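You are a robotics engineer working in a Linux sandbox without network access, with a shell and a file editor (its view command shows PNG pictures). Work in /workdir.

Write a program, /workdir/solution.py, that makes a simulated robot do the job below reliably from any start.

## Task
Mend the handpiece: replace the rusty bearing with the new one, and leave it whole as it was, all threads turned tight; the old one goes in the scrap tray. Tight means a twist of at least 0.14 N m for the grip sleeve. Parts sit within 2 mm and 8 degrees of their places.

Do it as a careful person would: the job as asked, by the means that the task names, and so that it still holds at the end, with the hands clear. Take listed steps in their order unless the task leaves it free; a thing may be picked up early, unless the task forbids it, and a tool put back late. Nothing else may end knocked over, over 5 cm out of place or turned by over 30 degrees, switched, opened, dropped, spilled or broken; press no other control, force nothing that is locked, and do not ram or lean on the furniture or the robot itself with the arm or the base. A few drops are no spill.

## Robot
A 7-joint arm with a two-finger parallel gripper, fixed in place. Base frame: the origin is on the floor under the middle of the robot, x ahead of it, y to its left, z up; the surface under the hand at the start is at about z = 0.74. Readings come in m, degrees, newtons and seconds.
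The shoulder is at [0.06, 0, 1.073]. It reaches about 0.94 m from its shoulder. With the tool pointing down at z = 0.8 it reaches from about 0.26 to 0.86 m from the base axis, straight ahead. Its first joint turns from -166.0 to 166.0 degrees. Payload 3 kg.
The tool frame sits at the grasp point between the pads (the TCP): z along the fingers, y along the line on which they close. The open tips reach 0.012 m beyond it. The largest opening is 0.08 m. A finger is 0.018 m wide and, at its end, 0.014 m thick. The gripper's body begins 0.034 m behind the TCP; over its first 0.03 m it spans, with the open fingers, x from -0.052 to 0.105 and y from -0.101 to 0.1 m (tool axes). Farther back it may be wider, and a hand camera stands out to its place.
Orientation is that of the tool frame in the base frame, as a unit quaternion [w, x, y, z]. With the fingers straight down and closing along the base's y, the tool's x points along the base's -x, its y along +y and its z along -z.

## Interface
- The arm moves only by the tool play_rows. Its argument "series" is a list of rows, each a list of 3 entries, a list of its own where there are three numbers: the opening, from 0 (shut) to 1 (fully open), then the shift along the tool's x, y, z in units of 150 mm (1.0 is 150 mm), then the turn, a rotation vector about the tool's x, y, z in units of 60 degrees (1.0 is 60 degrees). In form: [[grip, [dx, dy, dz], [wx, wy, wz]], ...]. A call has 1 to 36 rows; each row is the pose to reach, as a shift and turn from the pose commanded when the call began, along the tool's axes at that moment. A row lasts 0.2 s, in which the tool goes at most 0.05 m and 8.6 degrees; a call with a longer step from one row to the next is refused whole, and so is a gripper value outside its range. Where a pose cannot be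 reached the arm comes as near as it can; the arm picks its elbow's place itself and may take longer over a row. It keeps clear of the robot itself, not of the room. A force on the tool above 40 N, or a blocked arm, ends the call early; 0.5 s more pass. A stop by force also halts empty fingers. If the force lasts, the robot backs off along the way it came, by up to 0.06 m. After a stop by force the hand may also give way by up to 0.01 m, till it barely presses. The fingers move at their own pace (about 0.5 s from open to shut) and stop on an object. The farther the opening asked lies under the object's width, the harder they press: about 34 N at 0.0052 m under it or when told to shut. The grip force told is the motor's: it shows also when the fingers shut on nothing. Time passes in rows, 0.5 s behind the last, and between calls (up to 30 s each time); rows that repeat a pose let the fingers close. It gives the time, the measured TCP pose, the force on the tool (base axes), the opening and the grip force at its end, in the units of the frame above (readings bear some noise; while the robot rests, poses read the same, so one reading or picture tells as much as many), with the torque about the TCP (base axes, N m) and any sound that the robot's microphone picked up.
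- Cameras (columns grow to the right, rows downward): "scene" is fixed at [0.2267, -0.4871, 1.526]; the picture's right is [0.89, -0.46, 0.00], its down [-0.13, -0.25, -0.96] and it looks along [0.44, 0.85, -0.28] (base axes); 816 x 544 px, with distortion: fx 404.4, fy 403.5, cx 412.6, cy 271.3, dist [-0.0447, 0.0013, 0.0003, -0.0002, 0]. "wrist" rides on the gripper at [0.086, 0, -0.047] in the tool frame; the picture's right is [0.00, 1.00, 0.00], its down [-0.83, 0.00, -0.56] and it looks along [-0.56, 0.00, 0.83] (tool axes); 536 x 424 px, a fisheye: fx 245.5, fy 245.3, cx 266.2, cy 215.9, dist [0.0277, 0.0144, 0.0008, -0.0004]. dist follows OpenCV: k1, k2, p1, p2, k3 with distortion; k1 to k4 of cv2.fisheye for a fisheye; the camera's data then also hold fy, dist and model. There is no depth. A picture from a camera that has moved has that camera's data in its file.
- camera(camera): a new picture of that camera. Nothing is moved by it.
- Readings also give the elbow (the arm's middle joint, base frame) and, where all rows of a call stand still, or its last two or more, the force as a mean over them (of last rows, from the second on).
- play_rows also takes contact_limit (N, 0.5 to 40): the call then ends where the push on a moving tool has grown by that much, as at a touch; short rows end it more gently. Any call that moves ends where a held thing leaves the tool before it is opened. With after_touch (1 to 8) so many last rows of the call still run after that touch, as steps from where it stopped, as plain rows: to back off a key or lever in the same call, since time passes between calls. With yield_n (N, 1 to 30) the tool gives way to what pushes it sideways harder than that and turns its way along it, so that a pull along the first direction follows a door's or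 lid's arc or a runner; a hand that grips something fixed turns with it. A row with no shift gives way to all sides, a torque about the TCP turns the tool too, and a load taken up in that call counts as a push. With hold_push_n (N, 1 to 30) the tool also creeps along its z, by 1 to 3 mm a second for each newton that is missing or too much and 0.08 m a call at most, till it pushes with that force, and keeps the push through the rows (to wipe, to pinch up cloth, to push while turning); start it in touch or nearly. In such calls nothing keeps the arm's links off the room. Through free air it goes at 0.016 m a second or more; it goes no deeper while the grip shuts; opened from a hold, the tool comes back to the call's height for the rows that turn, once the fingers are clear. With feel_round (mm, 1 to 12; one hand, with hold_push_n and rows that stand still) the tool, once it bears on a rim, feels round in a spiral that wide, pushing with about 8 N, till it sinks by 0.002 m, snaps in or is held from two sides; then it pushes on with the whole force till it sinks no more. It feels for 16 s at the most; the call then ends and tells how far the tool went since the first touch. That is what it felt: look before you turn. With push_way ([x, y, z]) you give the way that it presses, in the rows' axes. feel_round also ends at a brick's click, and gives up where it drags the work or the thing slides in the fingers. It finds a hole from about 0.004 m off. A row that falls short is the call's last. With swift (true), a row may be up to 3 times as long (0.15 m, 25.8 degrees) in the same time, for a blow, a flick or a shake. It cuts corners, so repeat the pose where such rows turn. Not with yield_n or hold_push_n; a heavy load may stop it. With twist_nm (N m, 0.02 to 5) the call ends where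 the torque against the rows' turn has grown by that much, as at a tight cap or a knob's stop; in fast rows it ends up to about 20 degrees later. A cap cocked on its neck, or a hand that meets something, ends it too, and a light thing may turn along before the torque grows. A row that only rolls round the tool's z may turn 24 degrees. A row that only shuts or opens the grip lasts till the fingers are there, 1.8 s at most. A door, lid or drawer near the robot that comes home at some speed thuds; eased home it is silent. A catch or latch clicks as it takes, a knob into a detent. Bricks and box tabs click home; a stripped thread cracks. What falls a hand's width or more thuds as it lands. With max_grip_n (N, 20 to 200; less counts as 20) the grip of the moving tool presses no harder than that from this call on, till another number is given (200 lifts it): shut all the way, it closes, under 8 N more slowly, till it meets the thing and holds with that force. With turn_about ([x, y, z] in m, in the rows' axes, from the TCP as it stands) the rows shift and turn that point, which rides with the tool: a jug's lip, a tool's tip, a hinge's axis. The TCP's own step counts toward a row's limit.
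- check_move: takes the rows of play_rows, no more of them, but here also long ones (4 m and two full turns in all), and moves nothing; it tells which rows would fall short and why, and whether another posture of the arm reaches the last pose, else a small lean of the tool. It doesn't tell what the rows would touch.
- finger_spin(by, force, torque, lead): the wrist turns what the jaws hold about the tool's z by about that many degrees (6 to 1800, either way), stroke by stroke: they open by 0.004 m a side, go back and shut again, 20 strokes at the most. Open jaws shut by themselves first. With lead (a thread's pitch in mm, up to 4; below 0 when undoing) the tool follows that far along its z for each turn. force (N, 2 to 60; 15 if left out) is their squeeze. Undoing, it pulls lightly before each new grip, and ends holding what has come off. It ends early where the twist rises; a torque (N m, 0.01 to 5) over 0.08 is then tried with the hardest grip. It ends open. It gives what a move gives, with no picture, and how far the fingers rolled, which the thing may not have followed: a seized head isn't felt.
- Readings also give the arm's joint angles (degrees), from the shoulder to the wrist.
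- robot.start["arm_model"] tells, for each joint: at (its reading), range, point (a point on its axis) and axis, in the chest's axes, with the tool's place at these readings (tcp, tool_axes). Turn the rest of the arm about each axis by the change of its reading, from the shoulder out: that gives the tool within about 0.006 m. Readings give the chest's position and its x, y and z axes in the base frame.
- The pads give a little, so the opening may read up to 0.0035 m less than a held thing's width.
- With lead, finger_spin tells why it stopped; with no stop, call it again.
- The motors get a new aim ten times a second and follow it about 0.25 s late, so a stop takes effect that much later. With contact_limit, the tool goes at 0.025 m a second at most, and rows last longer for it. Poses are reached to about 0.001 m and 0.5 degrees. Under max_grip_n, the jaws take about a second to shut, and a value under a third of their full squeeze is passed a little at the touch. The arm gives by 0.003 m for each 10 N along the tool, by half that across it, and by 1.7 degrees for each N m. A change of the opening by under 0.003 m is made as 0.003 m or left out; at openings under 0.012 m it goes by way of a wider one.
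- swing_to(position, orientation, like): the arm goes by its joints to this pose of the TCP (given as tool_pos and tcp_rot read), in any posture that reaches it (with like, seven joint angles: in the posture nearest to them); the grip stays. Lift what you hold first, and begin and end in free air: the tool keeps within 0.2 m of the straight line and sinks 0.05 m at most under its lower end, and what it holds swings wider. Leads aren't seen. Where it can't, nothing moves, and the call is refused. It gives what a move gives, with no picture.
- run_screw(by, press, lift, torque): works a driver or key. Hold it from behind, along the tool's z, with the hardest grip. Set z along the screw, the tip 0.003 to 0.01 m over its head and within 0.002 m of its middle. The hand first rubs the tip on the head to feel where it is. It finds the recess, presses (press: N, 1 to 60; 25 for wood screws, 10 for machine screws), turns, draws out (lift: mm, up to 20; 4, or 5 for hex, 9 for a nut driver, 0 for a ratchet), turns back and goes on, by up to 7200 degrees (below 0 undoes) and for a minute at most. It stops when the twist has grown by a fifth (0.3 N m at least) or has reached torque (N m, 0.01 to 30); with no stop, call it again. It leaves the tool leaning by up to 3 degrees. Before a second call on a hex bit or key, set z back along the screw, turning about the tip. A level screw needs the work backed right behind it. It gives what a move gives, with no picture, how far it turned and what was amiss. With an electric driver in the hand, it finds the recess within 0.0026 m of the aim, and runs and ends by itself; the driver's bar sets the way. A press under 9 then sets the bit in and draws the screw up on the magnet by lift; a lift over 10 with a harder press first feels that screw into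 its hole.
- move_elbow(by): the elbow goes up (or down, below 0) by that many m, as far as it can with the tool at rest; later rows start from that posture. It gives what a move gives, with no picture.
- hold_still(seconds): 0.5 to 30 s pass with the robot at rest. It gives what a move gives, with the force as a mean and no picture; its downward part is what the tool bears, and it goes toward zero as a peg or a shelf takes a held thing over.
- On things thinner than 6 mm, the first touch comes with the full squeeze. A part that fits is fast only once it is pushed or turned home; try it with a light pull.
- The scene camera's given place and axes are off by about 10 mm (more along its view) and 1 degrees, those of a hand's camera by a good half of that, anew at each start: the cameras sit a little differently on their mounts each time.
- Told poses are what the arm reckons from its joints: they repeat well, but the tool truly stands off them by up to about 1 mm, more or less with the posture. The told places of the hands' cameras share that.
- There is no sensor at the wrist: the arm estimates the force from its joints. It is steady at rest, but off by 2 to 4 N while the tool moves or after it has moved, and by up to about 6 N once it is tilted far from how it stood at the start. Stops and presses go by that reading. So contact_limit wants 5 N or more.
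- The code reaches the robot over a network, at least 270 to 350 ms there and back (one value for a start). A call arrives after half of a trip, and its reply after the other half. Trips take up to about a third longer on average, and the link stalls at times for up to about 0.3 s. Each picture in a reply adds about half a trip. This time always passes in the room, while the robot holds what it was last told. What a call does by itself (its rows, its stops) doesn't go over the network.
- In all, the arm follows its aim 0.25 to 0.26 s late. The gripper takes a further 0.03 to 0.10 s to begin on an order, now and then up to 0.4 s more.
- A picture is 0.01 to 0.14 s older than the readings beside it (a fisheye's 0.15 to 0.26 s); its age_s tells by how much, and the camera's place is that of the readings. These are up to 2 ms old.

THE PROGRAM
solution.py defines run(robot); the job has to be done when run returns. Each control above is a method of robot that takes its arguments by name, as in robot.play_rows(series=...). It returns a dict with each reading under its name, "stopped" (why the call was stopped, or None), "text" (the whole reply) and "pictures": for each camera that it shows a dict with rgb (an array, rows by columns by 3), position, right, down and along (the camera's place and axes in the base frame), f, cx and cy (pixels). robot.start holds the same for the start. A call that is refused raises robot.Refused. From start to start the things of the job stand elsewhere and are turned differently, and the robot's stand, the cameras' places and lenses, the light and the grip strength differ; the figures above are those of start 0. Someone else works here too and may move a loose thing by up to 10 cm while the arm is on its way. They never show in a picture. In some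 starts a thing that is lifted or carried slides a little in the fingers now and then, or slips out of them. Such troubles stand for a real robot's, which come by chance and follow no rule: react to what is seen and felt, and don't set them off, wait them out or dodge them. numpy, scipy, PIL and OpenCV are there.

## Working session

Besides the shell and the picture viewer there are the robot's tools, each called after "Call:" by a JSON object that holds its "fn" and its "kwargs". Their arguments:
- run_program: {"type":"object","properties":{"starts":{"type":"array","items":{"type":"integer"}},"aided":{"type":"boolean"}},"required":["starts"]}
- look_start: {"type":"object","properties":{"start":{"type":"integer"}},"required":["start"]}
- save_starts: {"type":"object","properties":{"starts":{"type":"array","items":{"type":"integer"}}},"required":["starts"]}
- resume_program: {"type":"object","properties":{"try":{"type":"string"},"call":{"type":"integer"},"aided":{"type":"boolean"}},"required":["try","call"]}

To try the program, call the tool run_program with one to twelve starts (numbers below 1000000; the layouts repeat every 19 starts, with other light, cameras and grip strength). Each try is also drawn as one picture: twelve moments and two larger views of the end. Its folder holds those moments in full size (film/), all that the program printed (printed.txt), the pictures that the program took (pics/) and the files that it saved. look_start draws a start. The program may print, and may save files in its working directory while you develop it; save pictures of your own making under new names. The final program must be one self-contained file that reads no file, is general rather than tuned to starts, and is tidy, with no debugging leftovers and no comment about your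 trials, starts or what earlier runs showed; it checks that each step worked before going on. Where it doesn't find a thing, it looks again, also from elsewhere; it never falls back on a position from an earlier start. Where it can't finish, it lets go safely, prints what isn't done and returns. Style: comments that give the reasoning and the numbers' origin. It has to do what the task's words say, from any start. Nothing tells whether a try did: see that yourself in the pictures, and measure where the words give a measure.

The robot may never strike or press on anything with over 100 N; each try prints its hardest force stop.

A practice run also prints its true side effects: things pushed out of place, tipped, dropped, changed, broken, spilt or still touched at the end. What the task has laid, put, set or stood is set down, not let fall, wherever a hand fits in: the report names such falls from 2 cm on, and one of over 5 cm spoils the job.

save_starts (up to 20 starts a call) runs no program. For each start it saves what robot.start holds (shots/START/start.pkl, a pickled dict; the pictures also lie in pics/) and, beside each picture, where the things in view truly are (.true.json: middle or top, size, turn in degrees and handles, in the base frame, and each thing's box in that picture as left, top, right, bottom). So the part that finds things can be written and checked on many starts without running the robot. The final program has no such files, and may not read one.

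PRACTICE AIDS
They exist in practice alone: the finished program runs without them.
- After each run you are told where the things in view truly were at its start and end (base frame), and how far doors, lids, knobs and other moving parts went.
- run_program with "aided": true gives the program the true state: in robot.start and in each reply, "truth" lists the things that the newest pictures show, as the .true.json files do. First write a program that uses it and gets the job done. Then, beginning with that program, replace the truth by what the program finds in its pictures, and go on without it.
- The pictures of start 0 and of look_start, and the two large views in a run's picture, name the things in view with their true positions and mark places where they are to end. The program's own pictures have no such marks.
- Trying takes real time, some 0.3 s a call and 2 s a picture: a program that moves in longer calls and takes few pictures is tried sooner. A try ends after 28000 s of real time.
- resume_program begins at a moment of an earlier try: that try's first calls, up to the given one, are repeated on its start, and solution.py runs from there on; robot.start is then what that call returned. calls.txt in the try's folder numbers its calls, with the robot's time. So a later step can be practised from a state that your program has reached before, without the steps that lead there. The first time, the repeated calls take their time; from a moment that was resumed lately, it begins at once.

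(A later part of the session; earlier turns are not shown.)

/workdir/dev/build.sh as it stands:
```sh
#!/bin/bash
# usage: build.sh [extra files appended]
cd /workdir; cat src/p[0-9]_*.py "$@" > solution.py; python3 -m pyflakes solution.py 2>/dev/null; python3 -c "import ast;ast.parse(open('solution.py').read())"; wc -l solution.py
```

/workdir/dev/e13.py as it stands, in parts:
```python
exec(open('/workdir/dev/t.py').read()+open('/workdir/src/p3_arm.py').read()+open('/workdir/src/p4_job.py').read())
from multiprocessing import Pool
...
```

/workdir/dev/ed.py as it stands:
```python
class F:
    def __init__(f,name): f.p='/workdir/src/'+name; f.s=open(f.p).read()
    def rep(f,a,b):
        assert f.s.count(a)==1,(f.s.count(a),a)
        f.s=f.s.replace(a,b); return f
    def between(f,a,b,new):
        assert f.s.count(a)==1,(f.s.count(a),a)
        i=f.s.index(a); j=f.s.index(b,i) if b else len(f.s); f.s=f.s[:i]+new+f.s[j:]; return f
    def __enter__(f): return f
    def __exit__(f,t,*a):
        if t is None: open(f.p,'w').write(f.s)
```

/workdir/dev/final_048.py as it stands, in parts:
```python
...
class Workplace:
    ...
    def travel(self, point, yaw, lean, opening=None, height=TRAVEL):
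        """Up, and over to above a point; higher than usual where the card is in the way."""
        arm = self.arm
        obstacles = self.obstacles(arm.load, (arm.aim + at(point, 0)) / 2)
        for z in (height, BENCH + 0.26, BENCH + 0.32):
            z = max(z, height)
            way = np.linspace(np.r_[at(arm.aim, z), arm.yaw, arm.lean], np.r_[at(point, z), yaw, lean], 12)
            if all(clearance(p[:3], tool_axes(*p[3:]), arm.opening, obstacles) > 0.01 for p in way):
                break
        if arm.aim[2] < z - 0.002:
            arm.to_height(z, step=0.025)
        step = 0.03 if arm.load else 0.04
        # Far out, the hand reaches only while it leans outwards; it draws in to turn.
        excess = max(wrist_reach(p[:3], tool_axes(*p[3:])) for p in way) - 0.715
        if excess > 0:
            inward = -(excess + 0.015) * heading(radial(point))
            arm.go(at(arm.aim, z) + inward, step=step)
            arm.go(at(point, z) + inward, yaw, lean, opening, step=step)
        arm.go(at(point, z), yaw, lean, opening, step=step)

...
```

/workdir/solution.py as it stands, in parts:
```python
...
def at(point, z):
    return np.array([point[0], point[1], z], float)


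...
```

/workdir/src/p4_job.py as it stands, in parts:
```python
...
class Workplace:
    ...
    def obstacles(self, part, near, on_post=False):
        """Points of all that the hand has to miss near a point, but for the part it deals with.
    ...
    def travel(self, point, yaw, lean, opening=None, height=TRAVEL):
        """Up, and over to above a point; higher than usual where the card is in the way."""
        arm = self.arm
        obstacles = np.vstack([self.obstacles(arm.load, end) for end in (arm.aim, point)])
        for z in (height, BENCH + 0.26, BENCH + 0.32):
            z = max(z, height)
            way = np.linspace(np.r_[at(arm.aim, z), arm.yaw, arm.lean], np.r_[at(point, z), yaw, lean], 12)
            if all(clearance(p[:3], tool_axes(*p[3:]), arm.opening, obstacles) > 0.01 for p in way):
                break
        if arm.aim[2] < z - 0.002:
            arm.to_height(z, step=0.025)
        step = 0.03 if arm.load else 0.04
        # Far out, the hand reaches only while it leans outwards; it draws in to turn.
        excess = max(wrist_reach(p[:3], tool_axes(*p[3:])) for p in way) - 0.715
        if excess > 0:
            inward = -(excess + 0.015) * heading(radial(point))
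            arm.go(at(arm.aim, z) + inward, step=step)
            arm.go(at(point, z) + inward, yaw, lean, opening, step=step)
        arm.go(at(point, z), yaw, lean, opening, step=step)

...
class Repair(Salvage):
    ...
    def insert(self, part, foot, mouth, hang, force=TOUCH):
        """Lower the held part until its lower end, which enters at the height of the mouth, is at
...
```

```bash
cd /workdir; python3 - <<'EOF'
import sys; sys.path.insert(0,'dev')
from ed import *
with F('p4_job.py') as f:
    f.rep('''        obstacles = self.obstacles(arm.load, (arm.aim + at(point, 0)) / 2)
''','''        obstacles = np.vstack([self.obstacles(arm.load, end) for end in (arm.aim, point)])
''')
EOF
dev/build.sh; awk 'length>110' solution.py | wc -l; grep -n "open(\|pickle\|truth\|debug" solution.py; diff dev/final_048.py solution.py; cp solution.py dev/final_055.py
```

```text
1572 solution.py
0
904,905c904,906
<     def obstacles(self, part, near):
<         """Points of all that the hand has to miss near a point, but for the part it deals with."""
---
>     def obstacles(self, part, near, on_post=False):
>         """Points of all that the hand has to miss near a point, but for the part it deals with.
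>         With on_post, it is to work on the spindle, peg or pin there, which is left out."""
910c911
<         if distance(near, self.home) > 0.01:
---
>         if not on_post or distance(near, self.home) > 0.01:
926,927c927,930
<             if name in self.poses and distance(near, placed([along, 0, 0], self.poses[name])) > 0.005:
<                 points.append(post(placed([along, 0, 0], self.poses[name]), radius, PLATE_TOP, top))
---
>             if name in self.poses:
>                 centre = placed([along, 0, 0], self.poses[name])
>                 if not on_post or distance(near, centre) > 0.005:
>                     points.append(post(centre, radius, PLATE_TOP, top))
947c950
<         obstacles = self.obstacles(part, point)
---
>         obstacles = self.obstacles(part, point, on_post=True)
954c957
<         obstacles = self.obstacles(arm.load, (arm.aim + at(point, 0)) / 2)
---
>         obstacles = np.vstack([self.obstacles(arm.load, end) for end in (arm.aim, point)])
1072d1074
<         obstacles, views = self.obstacles(part, near), []
1076a1079
>         obstacles, views = self.obstacles(part, station), []
1081c1084
<                     self.arm.to_height(z, step=0.025)
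---
>                     self.arm.to_height(z, step=0.005, touch=2 * TOUCH)
```

Call:
{"fn": "run_program", "kwargs": {"starts": [58,59,60,61,62,63,64,65,66,67,68,69]}}

```text
start 58: the program ran to its end; ended at 427 s after 147 calls; force stops 0; side effects: none; picture: runs/055_start58/film.png
truly, at the start (base frame, m): new bearing middle [0.541, 0.376, 0.765], turned -38.0 degrees; grip sleeve middle [0.43, 0.501, 0.853], turned -45.0 degrees; rubber polisher middle [0.43, 0.501, 0.892], turned -45.0 degrees; scrap tray top [0.634, 0.432, 0.744], turned -43.0 degrees
truly, at the end (base frame, m): grip sleeve middle [0.43, 0.501, 0.853], turned 136.0 degrees; rubber polisher middle [0.43, 0.501, 0.892], turned -45.0 degrees; rusty bearing middle [0.635, 0.431, 0.747], turned -45.0 degrees; scrap tray top [0.634, 0.432, 0.744], turned -43.0 degrees; parts board middle [0.318, 0.613, 0.754], turned -45.0 degrees; leaflet middle [0.602, 0.688, 0.873], turned -44.0 degrees; bearing holder middle [0.56, 0.361, 0.753], turned -38.0 degrees; scrap tray middle [0.634, 0.432, 0.751], turned -43.0 degrees
The handpiece is mended.

start 59: the program ran to its end; ended at 419 s after 149 calls; force stops 0; side effects: none; picture: runs/055_start59/film.png
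truly, at the start (base frame, m): new bearing middle [0.76, -0.108, 0.765], turned -85.0 degrees; grip sleeve middle [0.808, 0.05, 0.853], turned -90.0 degrees; rubber polisher middle [0.808, 0.05, 0.892], turned -90.0 degrees; scrap tray top [0.91, -0.041, 0.744], turned -94.0 degrees
truly, at the end (base frame, m): grip sleeve middle [0.808, 0.05, 0.853], turned 96.0 degrees; rubber polisher middle [0.808, 0.05, 0.892], turned -90.0 degrees; rusty bearing middle [0.902, -0.042, 0.747], turned 80.0 degrees; scrap tray top [0.91, -0.041, 0.744], turned -94.0 degrees; scrap tray middle [0.91, -0.041, 0.751], turned -94.0 degrees; parts board middle [0.808, 0.209, 0.754], turned -90.0 degrees; bearing holder middle [0.762, -0.131, 0.753], turned -85.0 degrees; leaflet middle [1.114, -0.007, 0.873], turned -83.0 degrees
The handpiece is mended.

start 60: the program ran to its end; ended at 416 s after 147 calls; force stops 0; side effects: none; picture: runs/055_start60/film.png
truly, at the start (base frame, m): new bearing middle [0.468, 0.454, 0.765], turned -19.0 degrees; grip sleeve middle [0.395, 0.607, 0.853], turned -45.0 degrees; rubber polisher middle [0.395, 0.607, 0.892], turned -45.0 degrees; scrap tray top [0.591, 0.547, 0.744], turned -55.0 degrees; bearing holder middle [0.491, 0.446, 0.753], turned -19.0 degrees
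truly, at the end (base frame, m): grip sleeve middle [0.395, 0.607, 0.853], turned 135.0 degrees; rubber polisher middle [0.395, 0.606, 0.892], turned -45.0 degrees; rusty bearing middle [0.592, 0.546, 0.747], turned -5.0 degrees; scrap tray top [0.591, 0.547, 0.744], turned -55.0 degrees; leaflet middle [0.437, 0.81, 0.873], turned -41.0 degrees; parts board middle [0.28, 0.721, 0.754], turned -45.0 degrees; bearing holder middle [0.491, 0.446, 0.753], turned -19.0 degrees; scrap tray middle [0.591, 0.547, 0.751], turned -55.0 degrees
The handpiece is mended.

start 61: the program ran to its end; ended at 428 s after 154 calls; force stops 0; side effects: none; picture: runs/055_start61/film.png
truly, at the start (base frame, m): new bearing middle [0.485, 0.548, 0.765], turned -40.0 degrees; grip sleeve middle [0.395, 0.677, 0.853], turned -45.0 degrees; rubber polisher middle [0.395, 0.677, 0.892], turned -45.0 degrees; scrap tray top [0.543, 0.665, 0.744], turned 32.0 degrees
truly, at the end (base frame, m): grip sleeve middle [0.395, 0.677, 0.853], turned -11.0 degrees; rubber polisher middle [0.395, 0.678, 0.892], turned -45.0 degrees; rusty bearing middle [0.537, 0.656, 0.747], turned -45.0 degrees; scrap tray top [0.543, 0.665, 0.744], turned 32.0 degrees; scrap tray middle [0.543, 0.665, 0.751], turned 32.0 degrees; parts board middle [0.281, 0.79, 0.754], turned -45.0 degrees; bearing holder middle [0.504, 0.532, 0.753], turned -40.0 degrees; leaflet middle [0.655, 0.866, 0.873], turned -43.0 degrees
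The handpiece is mended.

start 62: the program ran to its end; ended at 436 s after 150 calls; force stops 0; side effects: none; picture: runs/055_start62/film.png
truly, at the start (base frame, m): new bearing middle [0.513, 0.483, 0.765], turned -31.0 degrees; grip sleeve middle [0.359, 0.571, 0.853], turned -45.0 degrees; rubber polisher middle [0.359, 0.571, 0.892], turned -45.0 degrees; scrap tray top [0.381, 0.4, 0.744], turned -146.0 degrees
truly, at the end (base frame, m): grip sleeve middle [0.359, 0.571, 0.853], turned 150.0 degrees; rubber polisher middle [0.359, 0.571, 0.892], turned -45.0 degrees; rusty bearing middle [0.383, 0.4, 0.747], turned 35.0 degrees; scrap tray top [0.381, 0.4, 0.744], turned -146.0 degrees; leaflet middle [0.409, 0.786, 0.873], turned -48.0 degrees; parts board middle [0.247, 0.684, 0.754], turned -45.0 degrees; scrap tray middle [0.381, 0.4, 0.751], turned -146.0 degrees; bearing holder middle [0.534, 0.471, 0.753], turned -31.0 degrees
The handpiece is mended.

start 63: the program ran to its end; ended at 412 s after 150 calls; force stops 0; side effects: none; picture: runs/055_start63/film.png
truly, at the start (base frame, m): new bearing middle [0.648, 0.501, 0.765], turned -44.0 degrees; grip sleeve middle [0.501, 0.571, 0.853], turned -45.0 degrees; rubber polisher middle [0.501, 0.571, 0.892], turned -45.0 degrees; scrap tray top [0.406, 0.474, 0.744], turned -129.0 degrees
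truly, at the end (base frame, m): grip sleeve middle [0.501, 0.571, 0.854], turned 138.0 degrees; rubber polisher middle [0.5, 0.572, 0.892], turned -45.0 degrees; rusty bearing middle [0.406, 0.475, 0.747], turned -135.0 degrees; scrap tray top [0.407, 0.474, 0.744], turned -129.0 degrees; scrap tray middle [0.407, 0.474, 0.751], turned -129.0 degrees; parts board middle [0.388, 0.684, 0.754], turned -45.0 degrees; bearing holder middle [0.666, 0.484, 0.753], turned -44.0 degrees; leaflet middle [0.767, 0.755, 0.873], turned -57.0 degrees
The handpiece is mended.

start 64: the program ran to its end; ended at 415 s after 147 calls; force stops 0; side effects: none; picture: runs/055_start64/film.png
truly, at the start (base frame, m): new bearing middle [0.51, -0.038, 0.765], turned -62.0 degrees; grip sleeve middle [0.608, 0.0, 0.853], turned -90.0 degrees; rubber polisher middle [0.608, 0.0, 0.892], turned -90.0 degrees; scrap tray top [0.635, -0.171, 0.744], turned -87.0 degrees
truly, at the end (base frame, m): grip sleeve middle [0.608, 0.0, 0.853], turned 92.0 degrees; rubber polisher middle [0.608, 0.0, 0.892], turned -90.0 degrees; rusty bearing middle [0.634, -0.17, 0.747], turned -90.0 degrees; scrap tray top [0.635, -0.171, 0.744], turned -87.0 degrees; bearing holder middle [0.521, -0.059, 0.753], turned -62.0 degrees; parts board middle [0.608, 0.16, 0.754], turned -90.0 degrees; leaflet middle [0.857, -0.086, 0.873], turned -87.0 degrees; scrap tray middle [0.635, -0.171, 0.751], turned -87.0 degrees
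The handpiece is mended.

start 65: the program ran to its end; ended at 409 s after 147 calls; force stops 0; side effects: none; picture: runs/055_start65/film.png
truly, at the start (base frame, m): new bearing middle [0.537, 0.455, 0.765], turned -53.0 degrees; grip sleeve middle [0.43, 0.571, 0.853], turned -45.0 degrees; rubber polisher middle [0.43, 0.571, 0.892], turned -45.0 degrees; scrap tray top [0.597, 0.523, 0.744], turned -45.0 degrees; bearing holder middle [0.551, 0.435, 0.753], turned -53.0 degrees
truly, at the end (base frame, m): grip sleeve middle [0.43, 0.571, 0.854], turned 138.0 degrees; rubber polisher middle [0.43, 0.571, 0.892], turned -45.0 degrees; rusty bearing middle [0.598, 0.522, 0.747], turned -45.0 degrees; scrap tray top [0.598, 0.523, 0.744], turned -45.0 degrees; parts board middle [0.317, 0.684, 0.754], turned -45.0 degrees; scrap tray middle [0.598, 0.523, 0.751], turned -45.0 degrees; bearing holder middle [0.551, 0.435, 0.753], turned -53.0 degrees; leaflet middle [0.626, 0.804, 0.873], turned -59.0 degrees
The handpiece is mended.

start 66: the program ran to its end; ended at 415 s after 147 calls; force stops 0; side effects: none; picture: runs/055_start66/film.png
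truly, at the start (base frame, m): new bearing middle [0.559, 0.43, 0.765], turned -68.0 degrees; grip sleeve middle [0.465, 0.536, 0.853], turned -45.0 degrees; rubber polisher middle [0.465, 0.536, 0.892], turned -45.0 degrees; scrap tray top [0.66, 0.462, 0.744], turned -45.0 degrees
truly, at the end (base frame, m): grip sleeve middle [0.465, 0.536, 0.853], turned 141.0 degrees; rubber polisher middle [0.465, 0.536, 0.892], turned -45.0 degrees; rusty bearing middle [0.659, 0.461, 0.747], turned -45.0 degrees; scrap tray top [0.66, 0.462, 0.744], turned -45.0 degrees; parts board middle [0.352, 0.649, 0.754], turned -45.0 degrees; bearing holder middle [0.568, 0.408, 0.753], turned -68.0 degrees; scrap tray middle [0.66, 0.462, 0.751], turned -45.0 degrees; leaflet middle [0.647, 0.777, 0.873], turned -60.0 degrees
The handpiece is mended.

start 67: the program ran to its end; ended at 401 s after 147 calls; force stops 0; side effects: none; picture: runs/055_start67/film.png
truly, at the start (base frame, m): new bearing middle [0.534, 0.521, 0.765], turned -39.0 degrees; grip sleeve middle [0.465, 0.607, 0.853], turned -45.0 degrees; rubber polisher middle [0.465, 0.607, 0.892], turned -45.0 degrees; scrap tray top [0.642, 0.556, 0.744], turned -40.0 degrees
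truly, at the end (base frame, m): grip sleeve middle [0.465, 0.607, 0.853], turned 135.0 degrees; rubber polisher middle [0.465, 0.607, 0.892], turned -45.0 degrees; rusty bearing middle [0.64, 0.554, 0.747], turned -35.0 degrees; scrap tray top [0.642, 0.556, 0.744], turned -40.0 degrees; bearing holder middle [0.552, 0.506, 0.753], turned -39.0 degrees; parts board middle [0.352, 0.72, 0.754], turned -45.0 degrees; scrap tray middle [0.642, 0.556, 0.751], turned -40.0 degrees; leaflet middle [0.69, 0.793, 0.873], turned -33.0 degrees
The handpiece is mended.

start 68: the program ran to its end; ended at 361 s after 120 calls; force stops 0; side effects: none; picture: runs/055_start68/film.png
truly, at the start (base frame, m): new bearing middle [0.633, 0.531, 0.765], turned -8.0 degrees; grip sleeve middle [0.465, 0.607, 0.853], turned -45.0 degrees; rubber polisher middle [0.465, 0.607, 0.892], turned -45.0 degrees; scrap tray top [0.38, 0.452, 0.744], turned -48.0 degrees; scrap tray middle [0.38, 0.452, 0.751], turned -48.0 degrees
truly, at the end (base frame, m): new bearing middle [0.633, 0.531, 0.765], turned -8.0 degrees; grip sleeve middle [0.524, 0.734, 0.753], turned 6.0 degrees; rubber polisher middle [0.372, 0.7, 0.768], turned -85.0 degrees; rusty bearing middle [0.465, 0.607, 0.861], turned -45.0 degrees; scrap tray top [0.38, 0.452, 0.744], turned -48.0 degrees; leaflet middle [0.711, 0.767, 0.873], turned -40.0 degrees; parts board middle [0.352, 0.72, 0.754], turned -45.0 degrees; bearing holder middle [0.657, 0.528, 0.753], turned -8.0 degrees; scrap tray middle [0.38, 0.452, 0.751], turned -48.0 degrees
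grip sleeve: the grip sleeve slipped out of the fingers
grip sleeve: it was not found
grip sleeve: the arm fell short of a pose
Could not take off the grip sleeve: stopped in row 1: the arm was blocked (hand on something outside); the commanded pose is now the measured one.
Not done: take off the grip sleeve; scrap the rusty bearing; fit the new bearing; put on the grip sleeve; tighten the grip sleeve; put in the polisher; press the polisher home.

start 69: the program ran to its end; ended at 422 s after 151 calls; force stops 0; side effects: none; picture: runs/055_start69/film.png
truly, at the start (base frame, m): new bearing middle [0.499, 0.486, 0.765], turned -67.0 degrees; grip sleeve middle [0.43, 0.571, 0.853], turned -45.0 degrees; rubber polisher middle [0.43, 0.571, 0.892], turned -45.0 degrees; scrap tray top [0.65, 0.488, 0.744], turned -53.0 degrees
truly, at the end (base frame, m): grip sleeve middle [0.43, 0.571, 0.854], turned 135.0 degrees; rubber polisher middle [0.43, 0.571, 0.892], turned -45.0 degrees; rusty bearing middle [0.65, 0.489, 0.747], turned -55.0 degrees; scrap tray top [0.65, 0.488, 0.744], turned -53.0 degrees; bearing holder middle [0.509, 0.464, 0.753], turned -67.0 degrees; parts board middle [0.317, 0.685, 0.754], turned -45.0 degrees; leaflet middle [0.612, 0.788, 0.873], turned -43.0 degrees; scrap tray middle [0.65, 0.488, 0.751], turned -53.0 degrees
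The handpiece is mended.
```

```bash
cd /workdir && ls runs | tail -30 && ls runs/055_start68 runs/055_start68/pics | head -100 && cat runs/055_start68/printed.txt && cmp solution.py dev/final_055.py
```

```text
050_start48
050_start49
050_start50
050_start51
050_start52
050_start53
050_start54
050_start55
050_start56
050_start57
051_start53
052_start1
052_start13
052_start18
052_start4
052_start7
053_start4
054_start4
055_start58
055_start59
055_start60
055_start61
055_start62
055_start63
055_start64
055_start65
055_start66
055_start67
055_start68
055_start69
runs/055_start68:
calls.txt
film
film.png
pics
printed.txt
solution.py

runs/055_start68/pics:
000_scene.json
000_scene.png
000_wrist.json
000_wrist.png
002_wrist.json
002_wrist.png
005_wrist.json
005_wrist.png
007_wrist.json
007_wrist.png
010_wrist.json
010_wrist.png
012_wrist.json
012_wrist.png
015_wrist.json
015_wrist.png
018_wrist.json
018_wrist.png
025_wrist.json
025_wrist.png
028_wrist.json
028_wrist.png
030_wrist.json
030_wrist.png
038_wrist.json
038_wrist.png
042_wrist.json
042_wrist.png
054_wrist.json
054_wrist.png
059_wrist.json
059_wrist.png
061_wrist.json
061_wrist.png
064_wrist.json
064_wrist.png
069_wrist.json
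069_wrist.png
072_wrist.json
072_wrist.png
074_wrist.json
074_wrist.png
076_wrist.json
076_wrist.png
079_wrist.json
079_wrist.png
081_wrist.json
081_wrist.png
084_wrist.json
084_wrist.png
087_wrist.json
087_wrist.png
091_wrist.json
091_wrist.png
094_wrist.json
094_wrist.png
098_wrist.json
098_wrist.png
101_wrist.json
101_wrist.png
105_wrist.json
105_wrist.png
107_wrist.json
107_wrist.png
109_wrist.json
109_wrist.png
115_wrist.json
115_wrist.png
117_wrist.json
117_wrist.png
119_wrist.json
119_wrist.png
122_wrist.json
122_wrist.png
124_wrist.json
124_wrist.png
126_wrist.json
126_wrist.png
128_wrist.json
128_wrist.png
132_wrist.json
132_wrist.png
135_wrist.json
135_wrist.png
grip sleeve: the grip sleeve slipped out of the fingers
grip sleeve: it was not found
grip sleeve: the arm fell short of a pose
Could not take off the grip sleeve: stopped in row 1: the arm was blocked (hand on something outside); the commanded pose is now the measured one.
Not done: take off the grip sleeve; scrap the rusty bearing; fit the new bearing; put on the grip sleeve; tighten the grip sleeve; put in the polisher; press the polisher home.
```

View /workdir/runs/055_start68/film.png

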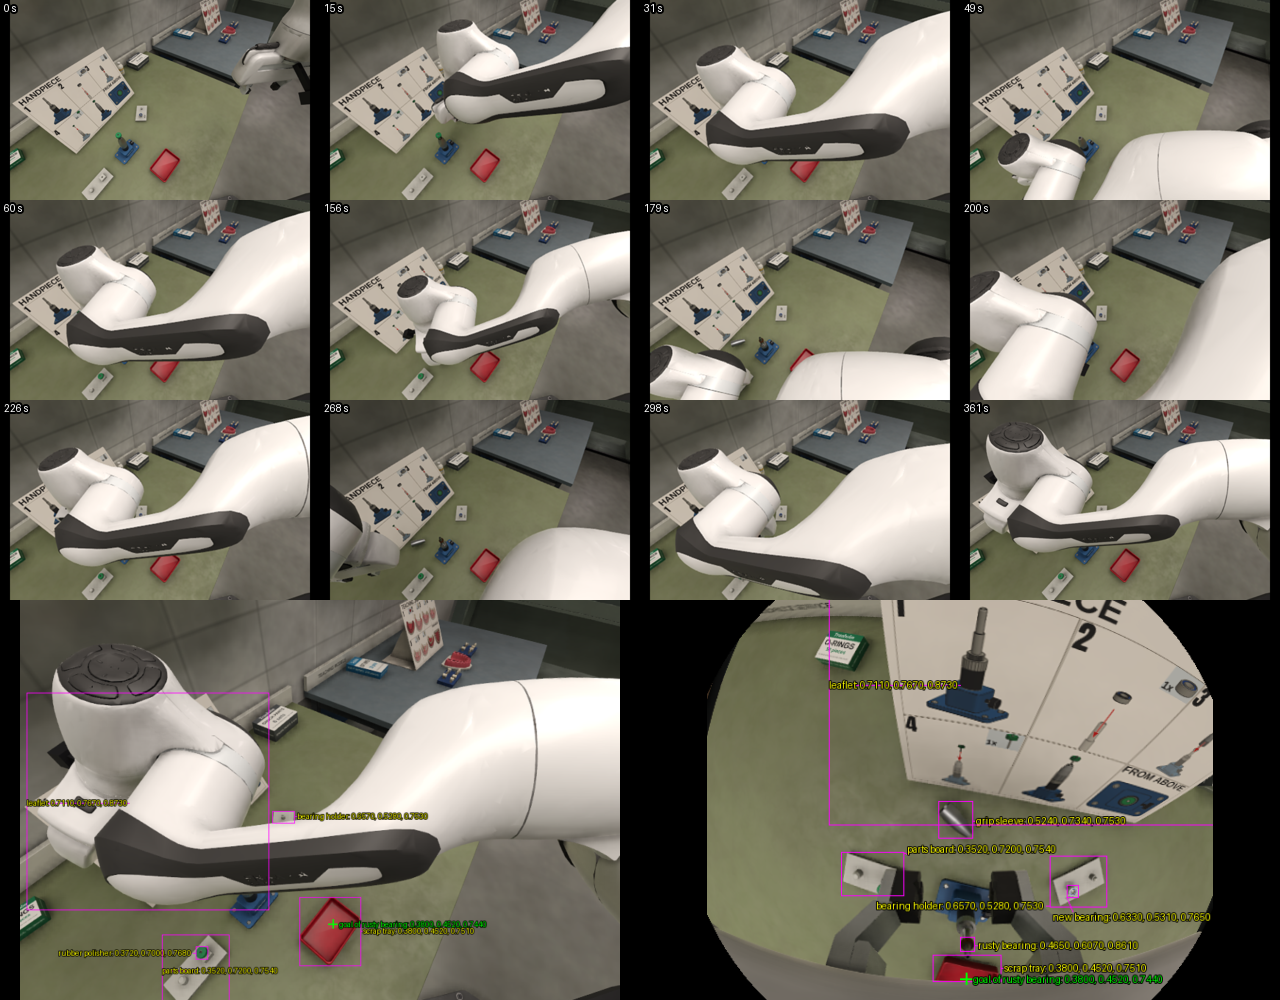

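```bash
cd /workdir && cut -c1-260 runs/055_start68/calls.txt | sed -n 40,140p
```

```text
40 159.5 s play_rows
41 161.9 s play_rows
42 163.3 s play_rows
43 163.7 s camera
44 168.4 s play_rows
45 169.7 s play_rows
46 172.8 s play_rows
47 173.2 s camera
48 176.0 s play_rows
49 176.4 s camera
50 178.6 s play_rows
51 178.9 s camera
52 182.2 s play_rows
53 183.6 s play_rows
54 185.9 s play_rows
55 187.1 s play_rows
56 187.5 s camera
57 190.2 s play_rows
58 190.6 s camera
59 194.6 s play_rows
60 195.0 s camera
61 197.5 s play_rows
62 197.9 s camera
63 200.4 s play_rows
64 200.8 s camera
65 202.7 s play_rows
66 203.1 s camera
67 212.1 s play_rows
68 212.5 s camera
69 216.2 s play_rows
70 219.9 s play_rows
71 220.2 s camera
72 222.1 s play_rows
73 225.6 s play_rows
74 226.0 s camera
75 233.3 s play_rows
76 235.4 s play_rows
77 235.8 s camera
78 239.5 s play_rows
79 243.0 s play_rows
80 243.3 s camera
81 245.2 s play_rows
82 248.7 s play_rows
83 249.0 s camera
84 253.8 s play_rows
85 258.2 s play_rows
86 258.6 s camera
87 261.5 s play_rows
88 261.9 s camera
89 263.9 s play_rows
90 264.4 s camera
91 267.6 s play_rows
92 269.1 s play_rows
93 271.5 s play_rows
94 272.8 s play_rows
95 273.2 s camera
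96 275.9 s play_rows
97 276.2 s camera
98 280.3 s play_rows
99 280.7 s camera
100 283.1 s play_rows
101 283.5 s camera
102 286.0 s play_rows
103 286.3 s camera
104 288.3 s play_rows
105 288.8 s camera
106 297.9 s play_rows
107 298.3 s camera
108 302.0 s play_rows
109 305.7 s play_rows
110 306.1 s camera
111 308.0 s play_rows
112 311.5 s play_rows
113 311.9 s camera
114 345.3 s play_rows
115 352.2 s play_rows
116 355.2 s play_rows
117 356.5 s play_rows
118 357.6 s play_rows
119 358.9 s play_rows
120 361.1 s play_rows
```

```bash
cd /workdir && cat src/p4_job.py | sed -n 1,420p
```

```text
# ----------------------------------------------------------------------------------------- the job

TRAVEL = BENCH + 0.20   # at this TCP height a held sleeve passes well over the spindle
HOVER = 0.045           # the last picture is taken this far above the working height
TOUCH = 6               # N; the force estimate is off by up to 4 N while the arm moves
LEANS = (0, 8, 16, 24, -10, -20)
STEEP = 28              # at a greater lean, the camera no longer looks down on a held part
SCOOP_LEAN = -40        # the most at which the fingertips reach the bench before the palm does
LOW_LEANS = (0, 10, 20, -15, -30, SCOOP_LEAN)
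TIP_LEAN = -55          # from a grip at 18, this tilts a part past its tipping point
# Costs of a stance: from the first on the hand is likely to brush something, and from the second
# on it would be well inside it, or out of reach.
AWKWARD, WORST = 11, 14
# Where a blocked part is tried next, in mm ahead and to the left. The fittings' chamfers catch
# from about 1 mm, and the camera judges ahead less well than sideways.
PROBES = ((0, 0), (-1, 0), (1, 0), (0, 1), (0, -1), (-1.8, -0.8), (1.8, 0.8), (-1.8, 0.8),
          (1.8, -0.8), (0, 2), (0, -2), (-3, 0), (3, 0))
# Off the handpiece a part has a seat: on which thing, how far along it, and its lower end's height.
SEATS = {POLISHER: ("board", HOLE_AT, PLATE_TOP), SLEEVE: ("board", PEG_AT, PLATE_TOP),
         NEW_BEARING: ("holder", PIN_AT, PIN_SEAT), OLD_BEARING: ("tray", 0, TRAY_FLOOR)}
# The height of its lower end on the handpiece. Unscrewed, the sleeve rests on top of its thread.
HOMES = {POLISHER: POLISHER_TOP - POLISHER_LENGTH, SLEEVE: COLLAR_TOP + THREAD_TURNS * THREAD_PITCH,
         NEW_BEARING: BEARING_SEAT, OLD_BEARING: BEARING_SEAT}


class Workplace:
    """Where everything is, and how the hand gets there."""

    def __init__(self, robot):
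        self.robot, self.arm = robot, Arm(robot)
        self.mount = np.zeros(6)
        self.home = self.card = None    # poses of the handpiece's axis and of the card
        self.poses = {}                 # of the loose things
        self.first_views = []           # of the untouched workplace
        self.spots = {}                 # where parts were laid aside
        # The held part's axis is offset ahead of the TCP, and its lower end drops under the TCP.
        # If it hangs crooked, that tip is off the axis (ahead and to the left); the tips are guesses.
        self.offset, self.drop, self.tips = 0.0, 0.0, [np.zeros(3)]
        # A part is at "home" on the handpiece, on its "seat" or in the "hand". One that has fallen
        # is "astray" until it is laid "aside".
        self.where = {POLISHER: "home", SLEEVE: "home", OLD_BEARING: "home", NEW_BEARING: "seat"}

    def look(self):
        return View(self.robot.camera(camera="wrist"), self.arm.now, self.mount)

    def beside_home(self, ahead, left, z):
        return placed([ahead, left, z], self.home)

    def survey(self):
        """Find the handpiece, the card and the loose things, and calibrate the camera on them."""
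        arm, view = self.arm, View(self.robot.start, self.robot.start, self.mount)
        # Lookouts lie high over everything, on an arc around the robot.
        lookouts = radial(arm.aim) + np.array([0, 40, -40, 80, -80])
        for yaw in [None, *lookouts]:
            if yaw is not None:
                arm.go(at(SHOULDER, 1.15) + 0.42 * heading(yaw), yaw, 0)
                view = self.look()
            for rough in search(view, STAND, view.tcp, 0.6):
                self.home = at(rough, nearest_turn(rough[2], radial(rough), 180))
                try:
                    arm.go(self.beside_home(-0.03, 0, BENCH + 0.30), self.home[2], 0, FULL_OPENING)
                    if self.calibrate():
                        return
                except Setback as setback:
                    print(f"survey: {setback}")
                arm.to_height(BENCH + 0.30)
        raise Setback("the handpiece was not found")

    def calibrate(self):
        """The camera sits up to 1 cm off its told place. Seen from several sides, the polisher's
        head, the stand and the plates agree only under the right mount."""
        arm, first = self.arm, self.look()
        rough = search(first, STAND, self.home, 0.05)
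        if not rough:
            return False
        stand = locate(first, STAND, at(rough[0], nearest_turn(rough[0][2], self.home[2], 180)), 5)[0]
        head, share = locate(first, head_outline(POLISHER_TOP), stand, 14)
        if share < 0.4:
            return False
        self.home = at(head, stand[2])
        outlines = {"head": head_outline(POLISHER_TOP), "stand": STAND}
        poses = {"head": head, "stand": stand}
        views, sightings = [first], []

        def sight(view, names, slack):
            for name in names:
                pose, share = locate(view, outlines[name], poses[name], slack)
                # A plate that is not about where it was may have been moved, and is left out.
                if share > 0.4 and (name not in LOOSE or distance(pose, poses[name]) < 0.008):
                    yield name, outlines[name], find_edges(view, outlines[name], pose)

        sightings += sight(first, outlines, 0)
        for ahead, left, z, turn in ((0, 0, 0.23, 55), (0, 0, 0.23, -55), (-0.03, -0.11, 0.22, -10),
                                     (-0.03, 0.10, 0.22, 15), (0, 0, 0.205, 0)):
            arm.go(self.beside_home(ahead, left, BENCH + z), self.home[2] + turn)
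            views.append(self.look())
            sightings += sight(views[-1], outlines, 20 if len(views) < 4 else 8)
            self.mount, poses = adjust(sightings, self.mount, poses, "soft_l1")
        for view in views:
            view.remount(self.mount)
        # Now the plates can be told apart by their size, and their sharp edges refine the fit.
        for name in ("board", "holder"):
            if any(self.recognise(name, view) for view in views):
                outlines[name], poses[name] = LOOSE[name], self.poses[name]
        for slack, loss in ((3, "soft_l1"), (0, "cauchy")):
            sightings = [seen for view in views for seen in sight(view, outlines, slack)]
            self.mount, poses = adjust(sightings, self.mount, poses, loss)
        if sum(name == "head" and support(edges, outline, poses[name]) > 0.5
               for name, outline, edges in sightings) < 4:
            self.mount = np.zeros(6)
            return False
        self.home = at(poses["head"], poses["stand"][2])
        cards = (find_card(view, self.home) for view in views)
        self.card, self.first_views = next((card for card in cards if card is not None), None), views
        for name in LOOSE:
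            if not any(self.recognise(name, view) for view in views):
                self.hunt(name)
        return True

    def recognise(self, name, view):
        """Look for a loose thing all over one picture."""
        known = self.poses.get(name)
        pose = identify(view, name, *((self.home, 0.4) if known is None else (known, 0.2)))
        if pose is None:
            return False
        if known is not None:
            pose[2] = nearest_turn(pose[2], known[2], 180)
        elif name != "tray":
            # A plate's ends differ by the dark hole in the block or by the bearing's blue seal.
            def mark(end):
                if name == "board":
                    return view.dark_spot(placed([HOLE_AT, 0, BLOCK_TOP], end), 0.0015, 0.0055)
                seal = placed([PIN_AT, 0, PIN_SEAT + BEARING_HEIGHT], end) + circle(0.0065, 0)
                r, _, b = view.colours(seal).mean(axis=0)
                return b / r
            pose = max(pose, pose + [0, 0, 180], key=mark)
        self.poses[name] = pose
        return True

    def lookouts(self):
        """Pictures from high over the work, from several sides."""
        for ahead, left, turn in ((-0.03, 0, 0), (-0.05, -0.16, -20), (-0.05, 0.16, 20),
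                                  (-0.20, 0, 0), (-0.03, -0.10, 60), (-0.03, 0.10, -60)):
            self.travel(self.beside_home(ahead, left, 0), self.home[2] + turn, self.arm.lean,
                        height=BENCH + 0.28)
            yield self.look()

    def revisit(self):
        """The first pictures taken anew, so that what has changed stands out."""
        views = []
        for earlier in self.first_views:
            self.travel(earlier.tcp, nearest_turn(earlier.yaw, self.home[2]), 0, FULL_OPENING, earlier.tcp[2])
            views.append(self.look())
            views[-1].earlier = earlier
            for name in LOOSE:
                self.refresh(name, views[-1])
        return views

    def hunt(self, name):
        if not any(self.recognise(name, view) for view in self.lookouts()):
            raise Setback(f"the {name} was not found")

    def track(self, name, view):
        """Measure a loose thing again; False if it is not about where it was."""
        pose, share = locate(view, LOOSE[name], self.poses[name])
        if share < 0.35 or distance(pose, self.poses[name]) > 0.005:
            return False
        self.poses[name] = pose
        return True

    def refresh(self, name, view):
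        """Keep up with a loose thing if a picture shows its place plainly."""
        in_view = view.sees(placed(LOOSE[name].points, self.poses[name])).mean()
        if in_view > 0.7 and not self.track(name, view):
            self.recognise(name, view)

    def seat(self, part):
        """Where a part's lower end is on its seat."""
        name, along, z = SEATS[part]
        point = placed([along, 0, z], self.poses[name])
        if name == "tray":
            # Of a tray at the end of the arm's reach, the near half is used.
            point -= np.clip(distance(point, SHOULDER) - 0.80, 0, 0.012) * heading(radial(point))
        return point

    def obstacles(self, part, near, on_post=False):
        """Points of all that the hand has to miss near a point, but for the part it deals with.
        With on_post, it is to work on the spindle, peg or pin there, which is left out."""
        fitted = {other for other in self.where if self.where[other] == "home" and other is not part}
        points = [post(self.home, SLEEVE_RADIUS, BENCH + 0.04, COLLAR_TOP + 0.005),
                  placed(box_outline("blue", (0.027, 0.027), BENCH + 0.042, 0).points, self.home),
                  post(self.beside_home(0, -0.04, 0), 0.012, BENCH + 0.015, BENCH + 0.04)]    # knob
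        if not on_post or distance(near, self.home) > 0.01:
            points.append(post(self.home, SLEEVE_RADIUS if SLEEVE in fitted else BEARING_RADIUS,
                               COLLAR_TOP, POLISHER_TOP if POLISHER in fitted else SPINDLE_TOP))
        if self.card is not None:
            up, across = np.mgrid[0:CARD_LENGTH:0.01, -CARD_WIDTH / 2 - 0.02:CARD_WIDTH / 2 + 0.021:0.01]
            slope = np.radians(CARD_LEAN)
            face = np.stack([up * np.sin(slope) - 0.005, across, BENCH + up * np.cos(slope)], axis=-1)
            points.append(placed(face.reshape(-1, 3), self.card))
        if "tray" in self.poses:
            points.append(placed(box_outline("red", (0.053, 0.038), TRAY_RIM, 0).points, self.poses["tray"]))
        sleeve_top = PLATE_TOP + SLEEVE_LENGTH if self.where[SLEEVE] == "seat" else PEG_TOP
        block_top = PLATE_TOP + POLISHER_LENGTH if self.where[POLISHER] == "seat" else BLOCK_TOP
        for name, along, radius, top in (("board", PEG_AT, SLEEVE_RADIUS, sleeve_top),
                                         ("board", HOLE_AT, 0.012, block_top),
                                         ("holder", PIN_AT, 0.007, PEG_TOP),
                                         ("holder", -PIN_AT, 0.007, PEG_TOP)):
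            if name in self.poses:
                centre = placed([along, 0, 0], self.poses[name])
                if not on_post or distance(near, centre) > 0.005:
                    points.append(post(centre, radius, PLATE_TOP, top))
        points += [post(spot, 0.02, BENCH, BENCH + POLISHER_LENGTH) for other, spot in self.spots.items()
                   if self.where[other] == "aside" and other is not part]
        points = np.vstack(points)
        return points[np.linalg.norm(points[:, :2] - near[:2], axis=1) < 0.25]

    def effort(self, point, yaw, lean, opening, obstacles, margin):
        """The cost of working at a point, straight down from above. The hand likes to face the
        bench upright, to keep a margin clear and to stay short of the arm's limits."""
        axes = tool_axes(yaw, lean)
        column = [at(point, z) for z in np.linspace(point[2], max(point[2], TRAVEL), 4)]
        room = min(clearance(p, axes, opening, obstacles) for p in column)
        stretch = max(wrist_reach(p, axes) for p in column)
        twist = abs(yaw - radial(point) - 45)
        return (abs(yaw - self.home[2]) / 100 + abs(lean) / 8 + 600 * max(0, margin - room)
                + 1000 * max(0, stretch - 0.706) + 0.15 * max(0, twist - 150))

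    def stance(self, part, point, leans):
        """The best (cost, yaw, lean) for dealing with a part at a point. Ties go to the lower yaw,
        so that a part is taken up as it was set down."""
        obstacles = self.obstacles(part, point, on_post=True)
        return min((round(self.effort(point, yaw, lean, part.opening, obstacles, 0.012), 3), yaw, lean)
                   for yaw in wrist_yaw(self.home[2] + np.arange(0, 360, 10), point) for lean in leans)

    def travel(self, point, yaw, lean, opening=None, height=TRAVEL):
        """Up, and over to above a point; higher than usual where the card is in the way."""
        arm = self.arm
        obstacles = np.vstack([self.obstacles(arm.load, end) for end in (arm.aim, point)])
        for z in (height, BENCH + 0.26, BENCH + 0.32):
            z = max(z, height)
            way = np.linspace(np.r_[at(arm.aim, z), arm.yaw, arm.lean], np.r_[at(point, z), yaw, lean], 12)
            if all(clearance(p[:3], tool_axes(*p[3:]), arm.opening, obstacles) > 0.01 for p in way):
                break
        if arm.aim[2] < z - 0.002:
            arm.to_height(z, step=0.025)
        step = 0.03 if arm.load else 0.04
        # Far out, the hand reaches only while it leans outwards; it draws in to turn.
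        excess = max(wrist_reach(p[:3], tool_axes(*p[3:])) for p in way) - 0.715
        if excess > 0:
            inward = -(excess + 0.015) * heading(radial(point))
            arm.go(at(arm.aim, z) + inward, step=step)
            arm.go(at(point, z) + inward, yaw, lean, opening, step=step)
        arm.go(at(point, z), yaw, lean, opening, step=step)

    def approach(self, part, leans):
        """Hover over a part's seat, which someone may have moved meanwhile, and measure it anew.
        Gives the pictures from travel height and from close by."""
        arm, name = self.arm, SEATS[part][0]
        for _ in range(6):
            target = self.seat(part) + part.hang * UP
            _, yaw, lean = self.stance(part, target, leans)
            self.travel(target, yaw, lean, None if arm.load else part.opening)
            view, planned = self.look(), dict(self.poses)
            for other in LOOSE.keys() - {name}:
                self.refresh(other, view)
            if not self.track(name, view) and not self.recognise(name, view):
                self.hunt(name)
            if distance(arm.aim, target) > 0.005 or any(
                    distance(planned[other], self.poses[other]) > 0.005 for other in LOOSE):
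                continue
            arm.go(self.seat(part) + (part.hang + HOVER) * UP, step=0.03)
            close = self.look()
            if self.track(name, close):
                return view, close
        raise Setback(f"the {name} could not be measured")

    def over_home(self, part, leans):
        arm = self.arm
        _, yaw, lean = self.stance(part, at(self.home, HOMES[part] + part.hang), leans)
        self.travel(self.home, yaw, lean, None if arm.load else part.opening)

    def is_at(self, part, foot, view):
        """Does the picture show a part standing with its lower end at a point?"""
        if part is POLISHER:
            return view.shows("green", foot + circle(0.0065, POLISHER_LENGTH - 0.001)).mean() > 0.5
        if part is SLEEVE:
            tops = bench_grid(foot, 0.003, foot[2] + SLEEVE_LENGTH, 0.0015).reshape(-1, 3)
            return max(view.dark_spot(top, 0.003, 0.0063) for top in tops) > 0.45    # its hole
        colour = "blue" if part is NEW_BEARING else "rust"
        return view.shows(colour, foot + circle(0.0065, BEARING_HEIGHT)).mean() > 0.25

    def is_seated(self, part, view):
        if part is not OLD_BEARING:
            return self.is_at(part, self.seat(part), view)
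        floor = np.stack(np.broadcast_arrays(np.arange(-0.046, 0.047, 0.001)[:, None],
                                             np.arange(-0.031, 0.032, 0.001), TRAY_FLOOR + 0.005), axis=-1)
        # Seen from above, the bearing takes the red out of some 200 of these square millimetres.
        red, green, _ = view.colours(placed(floor, self.poses["tray"])).T
        return 80 < np.sum(red - green < np.median(red - green) / 2) < 500

    def is_home(self, part, view):
        if part is SLEEVE:
            # It is there if it hides the bearing.
            return not any(self.is_at(bearing, at(self.home, BEARING_SEAT), view)
                           for bearing in (OLD_BEARING, NEW_BEARING))
        # A polisher that is not pushed home stands higher.
        return any(self.is_at(part, at(self.home, HOMES[part] + up), view)
                   for up in ((0, 0.005, 0.01) if part is POLISHER else (0,)))


class Salvage(Workplace):
    """Gets a fallen part back into the hand, upright. If it has toppled, it is first moved to a
    free spot, where the hand has room to grip it aslant."""

    def __init__(self, robot):
        super().__init__(robot)
        self.misses = []    # the (place, yaw, lean) of each vain attempt at a fallen part

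    def hold(self, part, foot, tilt=0):
        """Note how a part sits in the fingers, from where its lower end was when they shut and how
        far it was tilted towards the yaw."""
        x, _, z = (foot - self.arm.position) @ tool_axes(self.arm.yaw, -tilt)
        self.offset, self.drop = -x, z
        self.where[part], self.tips = "hand", [np.zeros(3)]

    def floor(self, point):
        """The point under a point on the bench, on a plate or in the tray."""
        for name, pose in self.poses.items():
            if np.all(abs(turned(at(point - pose, 0), -pose[2])[:2]) < LOOSE[name].half):
                return at(point, TRAY_FLOOR if name == "tray" else PLATE_TOP)
        return at(point, BENCH)

    def walls(self):
        """The low walls that a fingertip meets near the bench, at their top and halfway down."""
        tops = np.vstack([placed(STAND.points, self.home),
                          *(placed(LOOSE[name].points, self.poses[name]) for name in LOOSE)])
        return np.vstack([tops, tops - (tops[:, 2:] - BENCH) / 2 * UP])

    def free_spot(self, part):
        """Bare bench in easy reach, with room for the hand to turn on the spot."""
        grid = bench_grid(self.home, 0.3, BENCH, 0.02).reshape(-1, 3)
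        spots = []
        for spot in grid[abs(np.linalg.norm(grid[:, :2] - SHOULDER[:2], axis=1) - 0.52) < 0.13]:
            ring = spot + circle(0.05, 0)
            if any(np.mean(view.sees(ring) & view.shows("bench", ring)) > 0.95 for view in self.first_views):
                points = np.vstack([self.obstacles(part, spot), self.walls()])
                # Tall things have to be missed by the hand's body, which reaches out 0.115.
                room = np.linalg.norm(points[:, :2] - spot[:2], axis=1) - 0.06 * (points[:, 2] > BENCH + 0.04)
                spots.append((min(room.min(), 0.09) - 0.05 * distance(spot, self.home), *spot))
        if not spots or max(spots)[0] < 0.06:
            raise Setback("there is no free spot on the bench")
        return np.array(max(spots)[1:])

    def inspect(self, part, near):
        """Pictures of a place from three sides, each from as close as the hand can come."""
        earlier = min((view for view in self.first_views if view.sees(near + circle(0.03, 0)).all()),
                      key=lambda view: distance(view.eye, near), default=None)
        # The upright hand reaches 0.75 from the shoulder at any yaw.
        station = near - max(0, distance(near, SHOULDER) - 0.75) * heading(radial(near))
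        obstacles, views = self.obstacles(part, station), []
        for yaw in self.home[2] + np.array([-60, 30, 120]):
            self.travel(station, yaw, 0, FULL_OPENING)
            for z in (BENCH + 0.09, BENCH + 0.14):
                if clearance(at(station, z), self.arm.axes, FULL_OPENING, obstacles) > 0.015:
                    self.arm.to_height(z, step=0.005, touch=2 * TOUCH)
                    break
            views.append(self.look())
            views[-1].earlier = earlier
        return views

    def fits(self, part, views, spots):
        """The (likeness, waist, axis) of a part near each of some spots, the best first."""
        # Other steel that is new in the pictures: a parked part, or the new bearing's bare pin.
        taken = [(self.seat(other), 0.018) for other in SEATS if self.where[other] == "seat"]
        taken += [(self.spots[other], 0.03) for other in self.spots
                  if self.where[other] == "aside" and other is not part]
        taken += [(self.seat(NEW_BEARING), 0.008)]
        fits = [fit_part(views, part, self.floor(spot)) for spot in spots]
        return sorted((fit for fit in fits
                       if part.colour != "steel" or all(distance(fit[1], spot) > gap for spot, gap in taken)),
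                      key=lambda fit: -fit[0])

    def find(self, part):
        """The waist and axis of a loose part. What looks like it from afar is inspected closely."""
        if self.where[part] == "aside":
            places = [self.spots[part]]
        else:
            views = self.revisit()
            fits = self.fits(part, views, new_spots(views, part, self.home, 0.4))
            places = [self.floor(centre) for score, centre, _ in fits[:3] if score > 0.12]
        for place in places:
            views = self.inspect(part, place)
            for score, centre, axis in self.fits(part, views, [place, *new_spots(views, part, place, 0.04)]):
                if score > 0.3:
                    return centre, axis
        raise Setback("it was not found")

    def doubt(self, centre, yaw, lean):
        """The extra cost of a stance much like one that has already failed at this place."""
        return 3 * sum(np.hypot(nearest_turn(yaw - miss[0], 0, 180), 2 * (lean - miss[1])) < 25
                       for place, *miss in self.misses if distance(place, centre) < 0.015)

    def grips(self, part, centre, axis, leans, turns):
        """The ways to grip a loose part with the hand turned by one of the turns from its axis:
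        (cost, yaw, lean, the least and the most width between the jaws, x, y, z)."""
        obstacles, walls = self.obstacles(part, centre), self.walls()
        lying, length = abs(axis[2]) < 0.9, part.shape[-1][-1][0] - part.shape[-1][0][0]
        for turn, lean in product(turns if lying else range(0, 360, 15), leans):
            yaw = wrist_yaw(bearing_of(axis) + turn, centre)
            axes, (along, across, _) = tool_axes(yaw, lean), abs(heading(turn * lying))
            # Jaws that close askew may or may not turn the part into line.
            most = along * part.width + across * length
            least = min(most, part.width, length if across > 0.1 else most)
            low = max(centre[2], self.floor(centre)[2] + 0.001 + depth(hand_boxes(0)[:2], axes))
            # In a tight place, the edge or the very end of the pads will do. On the faces of the
            # polisher's head, they have to stay beside its shank.
            on_faces = part is POLISHER and across > 0.1
            shifts = (-0.013, 0.013) if on_faces else (0, -0.004, 0.004, -0.008, 0.008)
            for shift, lift in product(shifts, (0, 0.005)):
```

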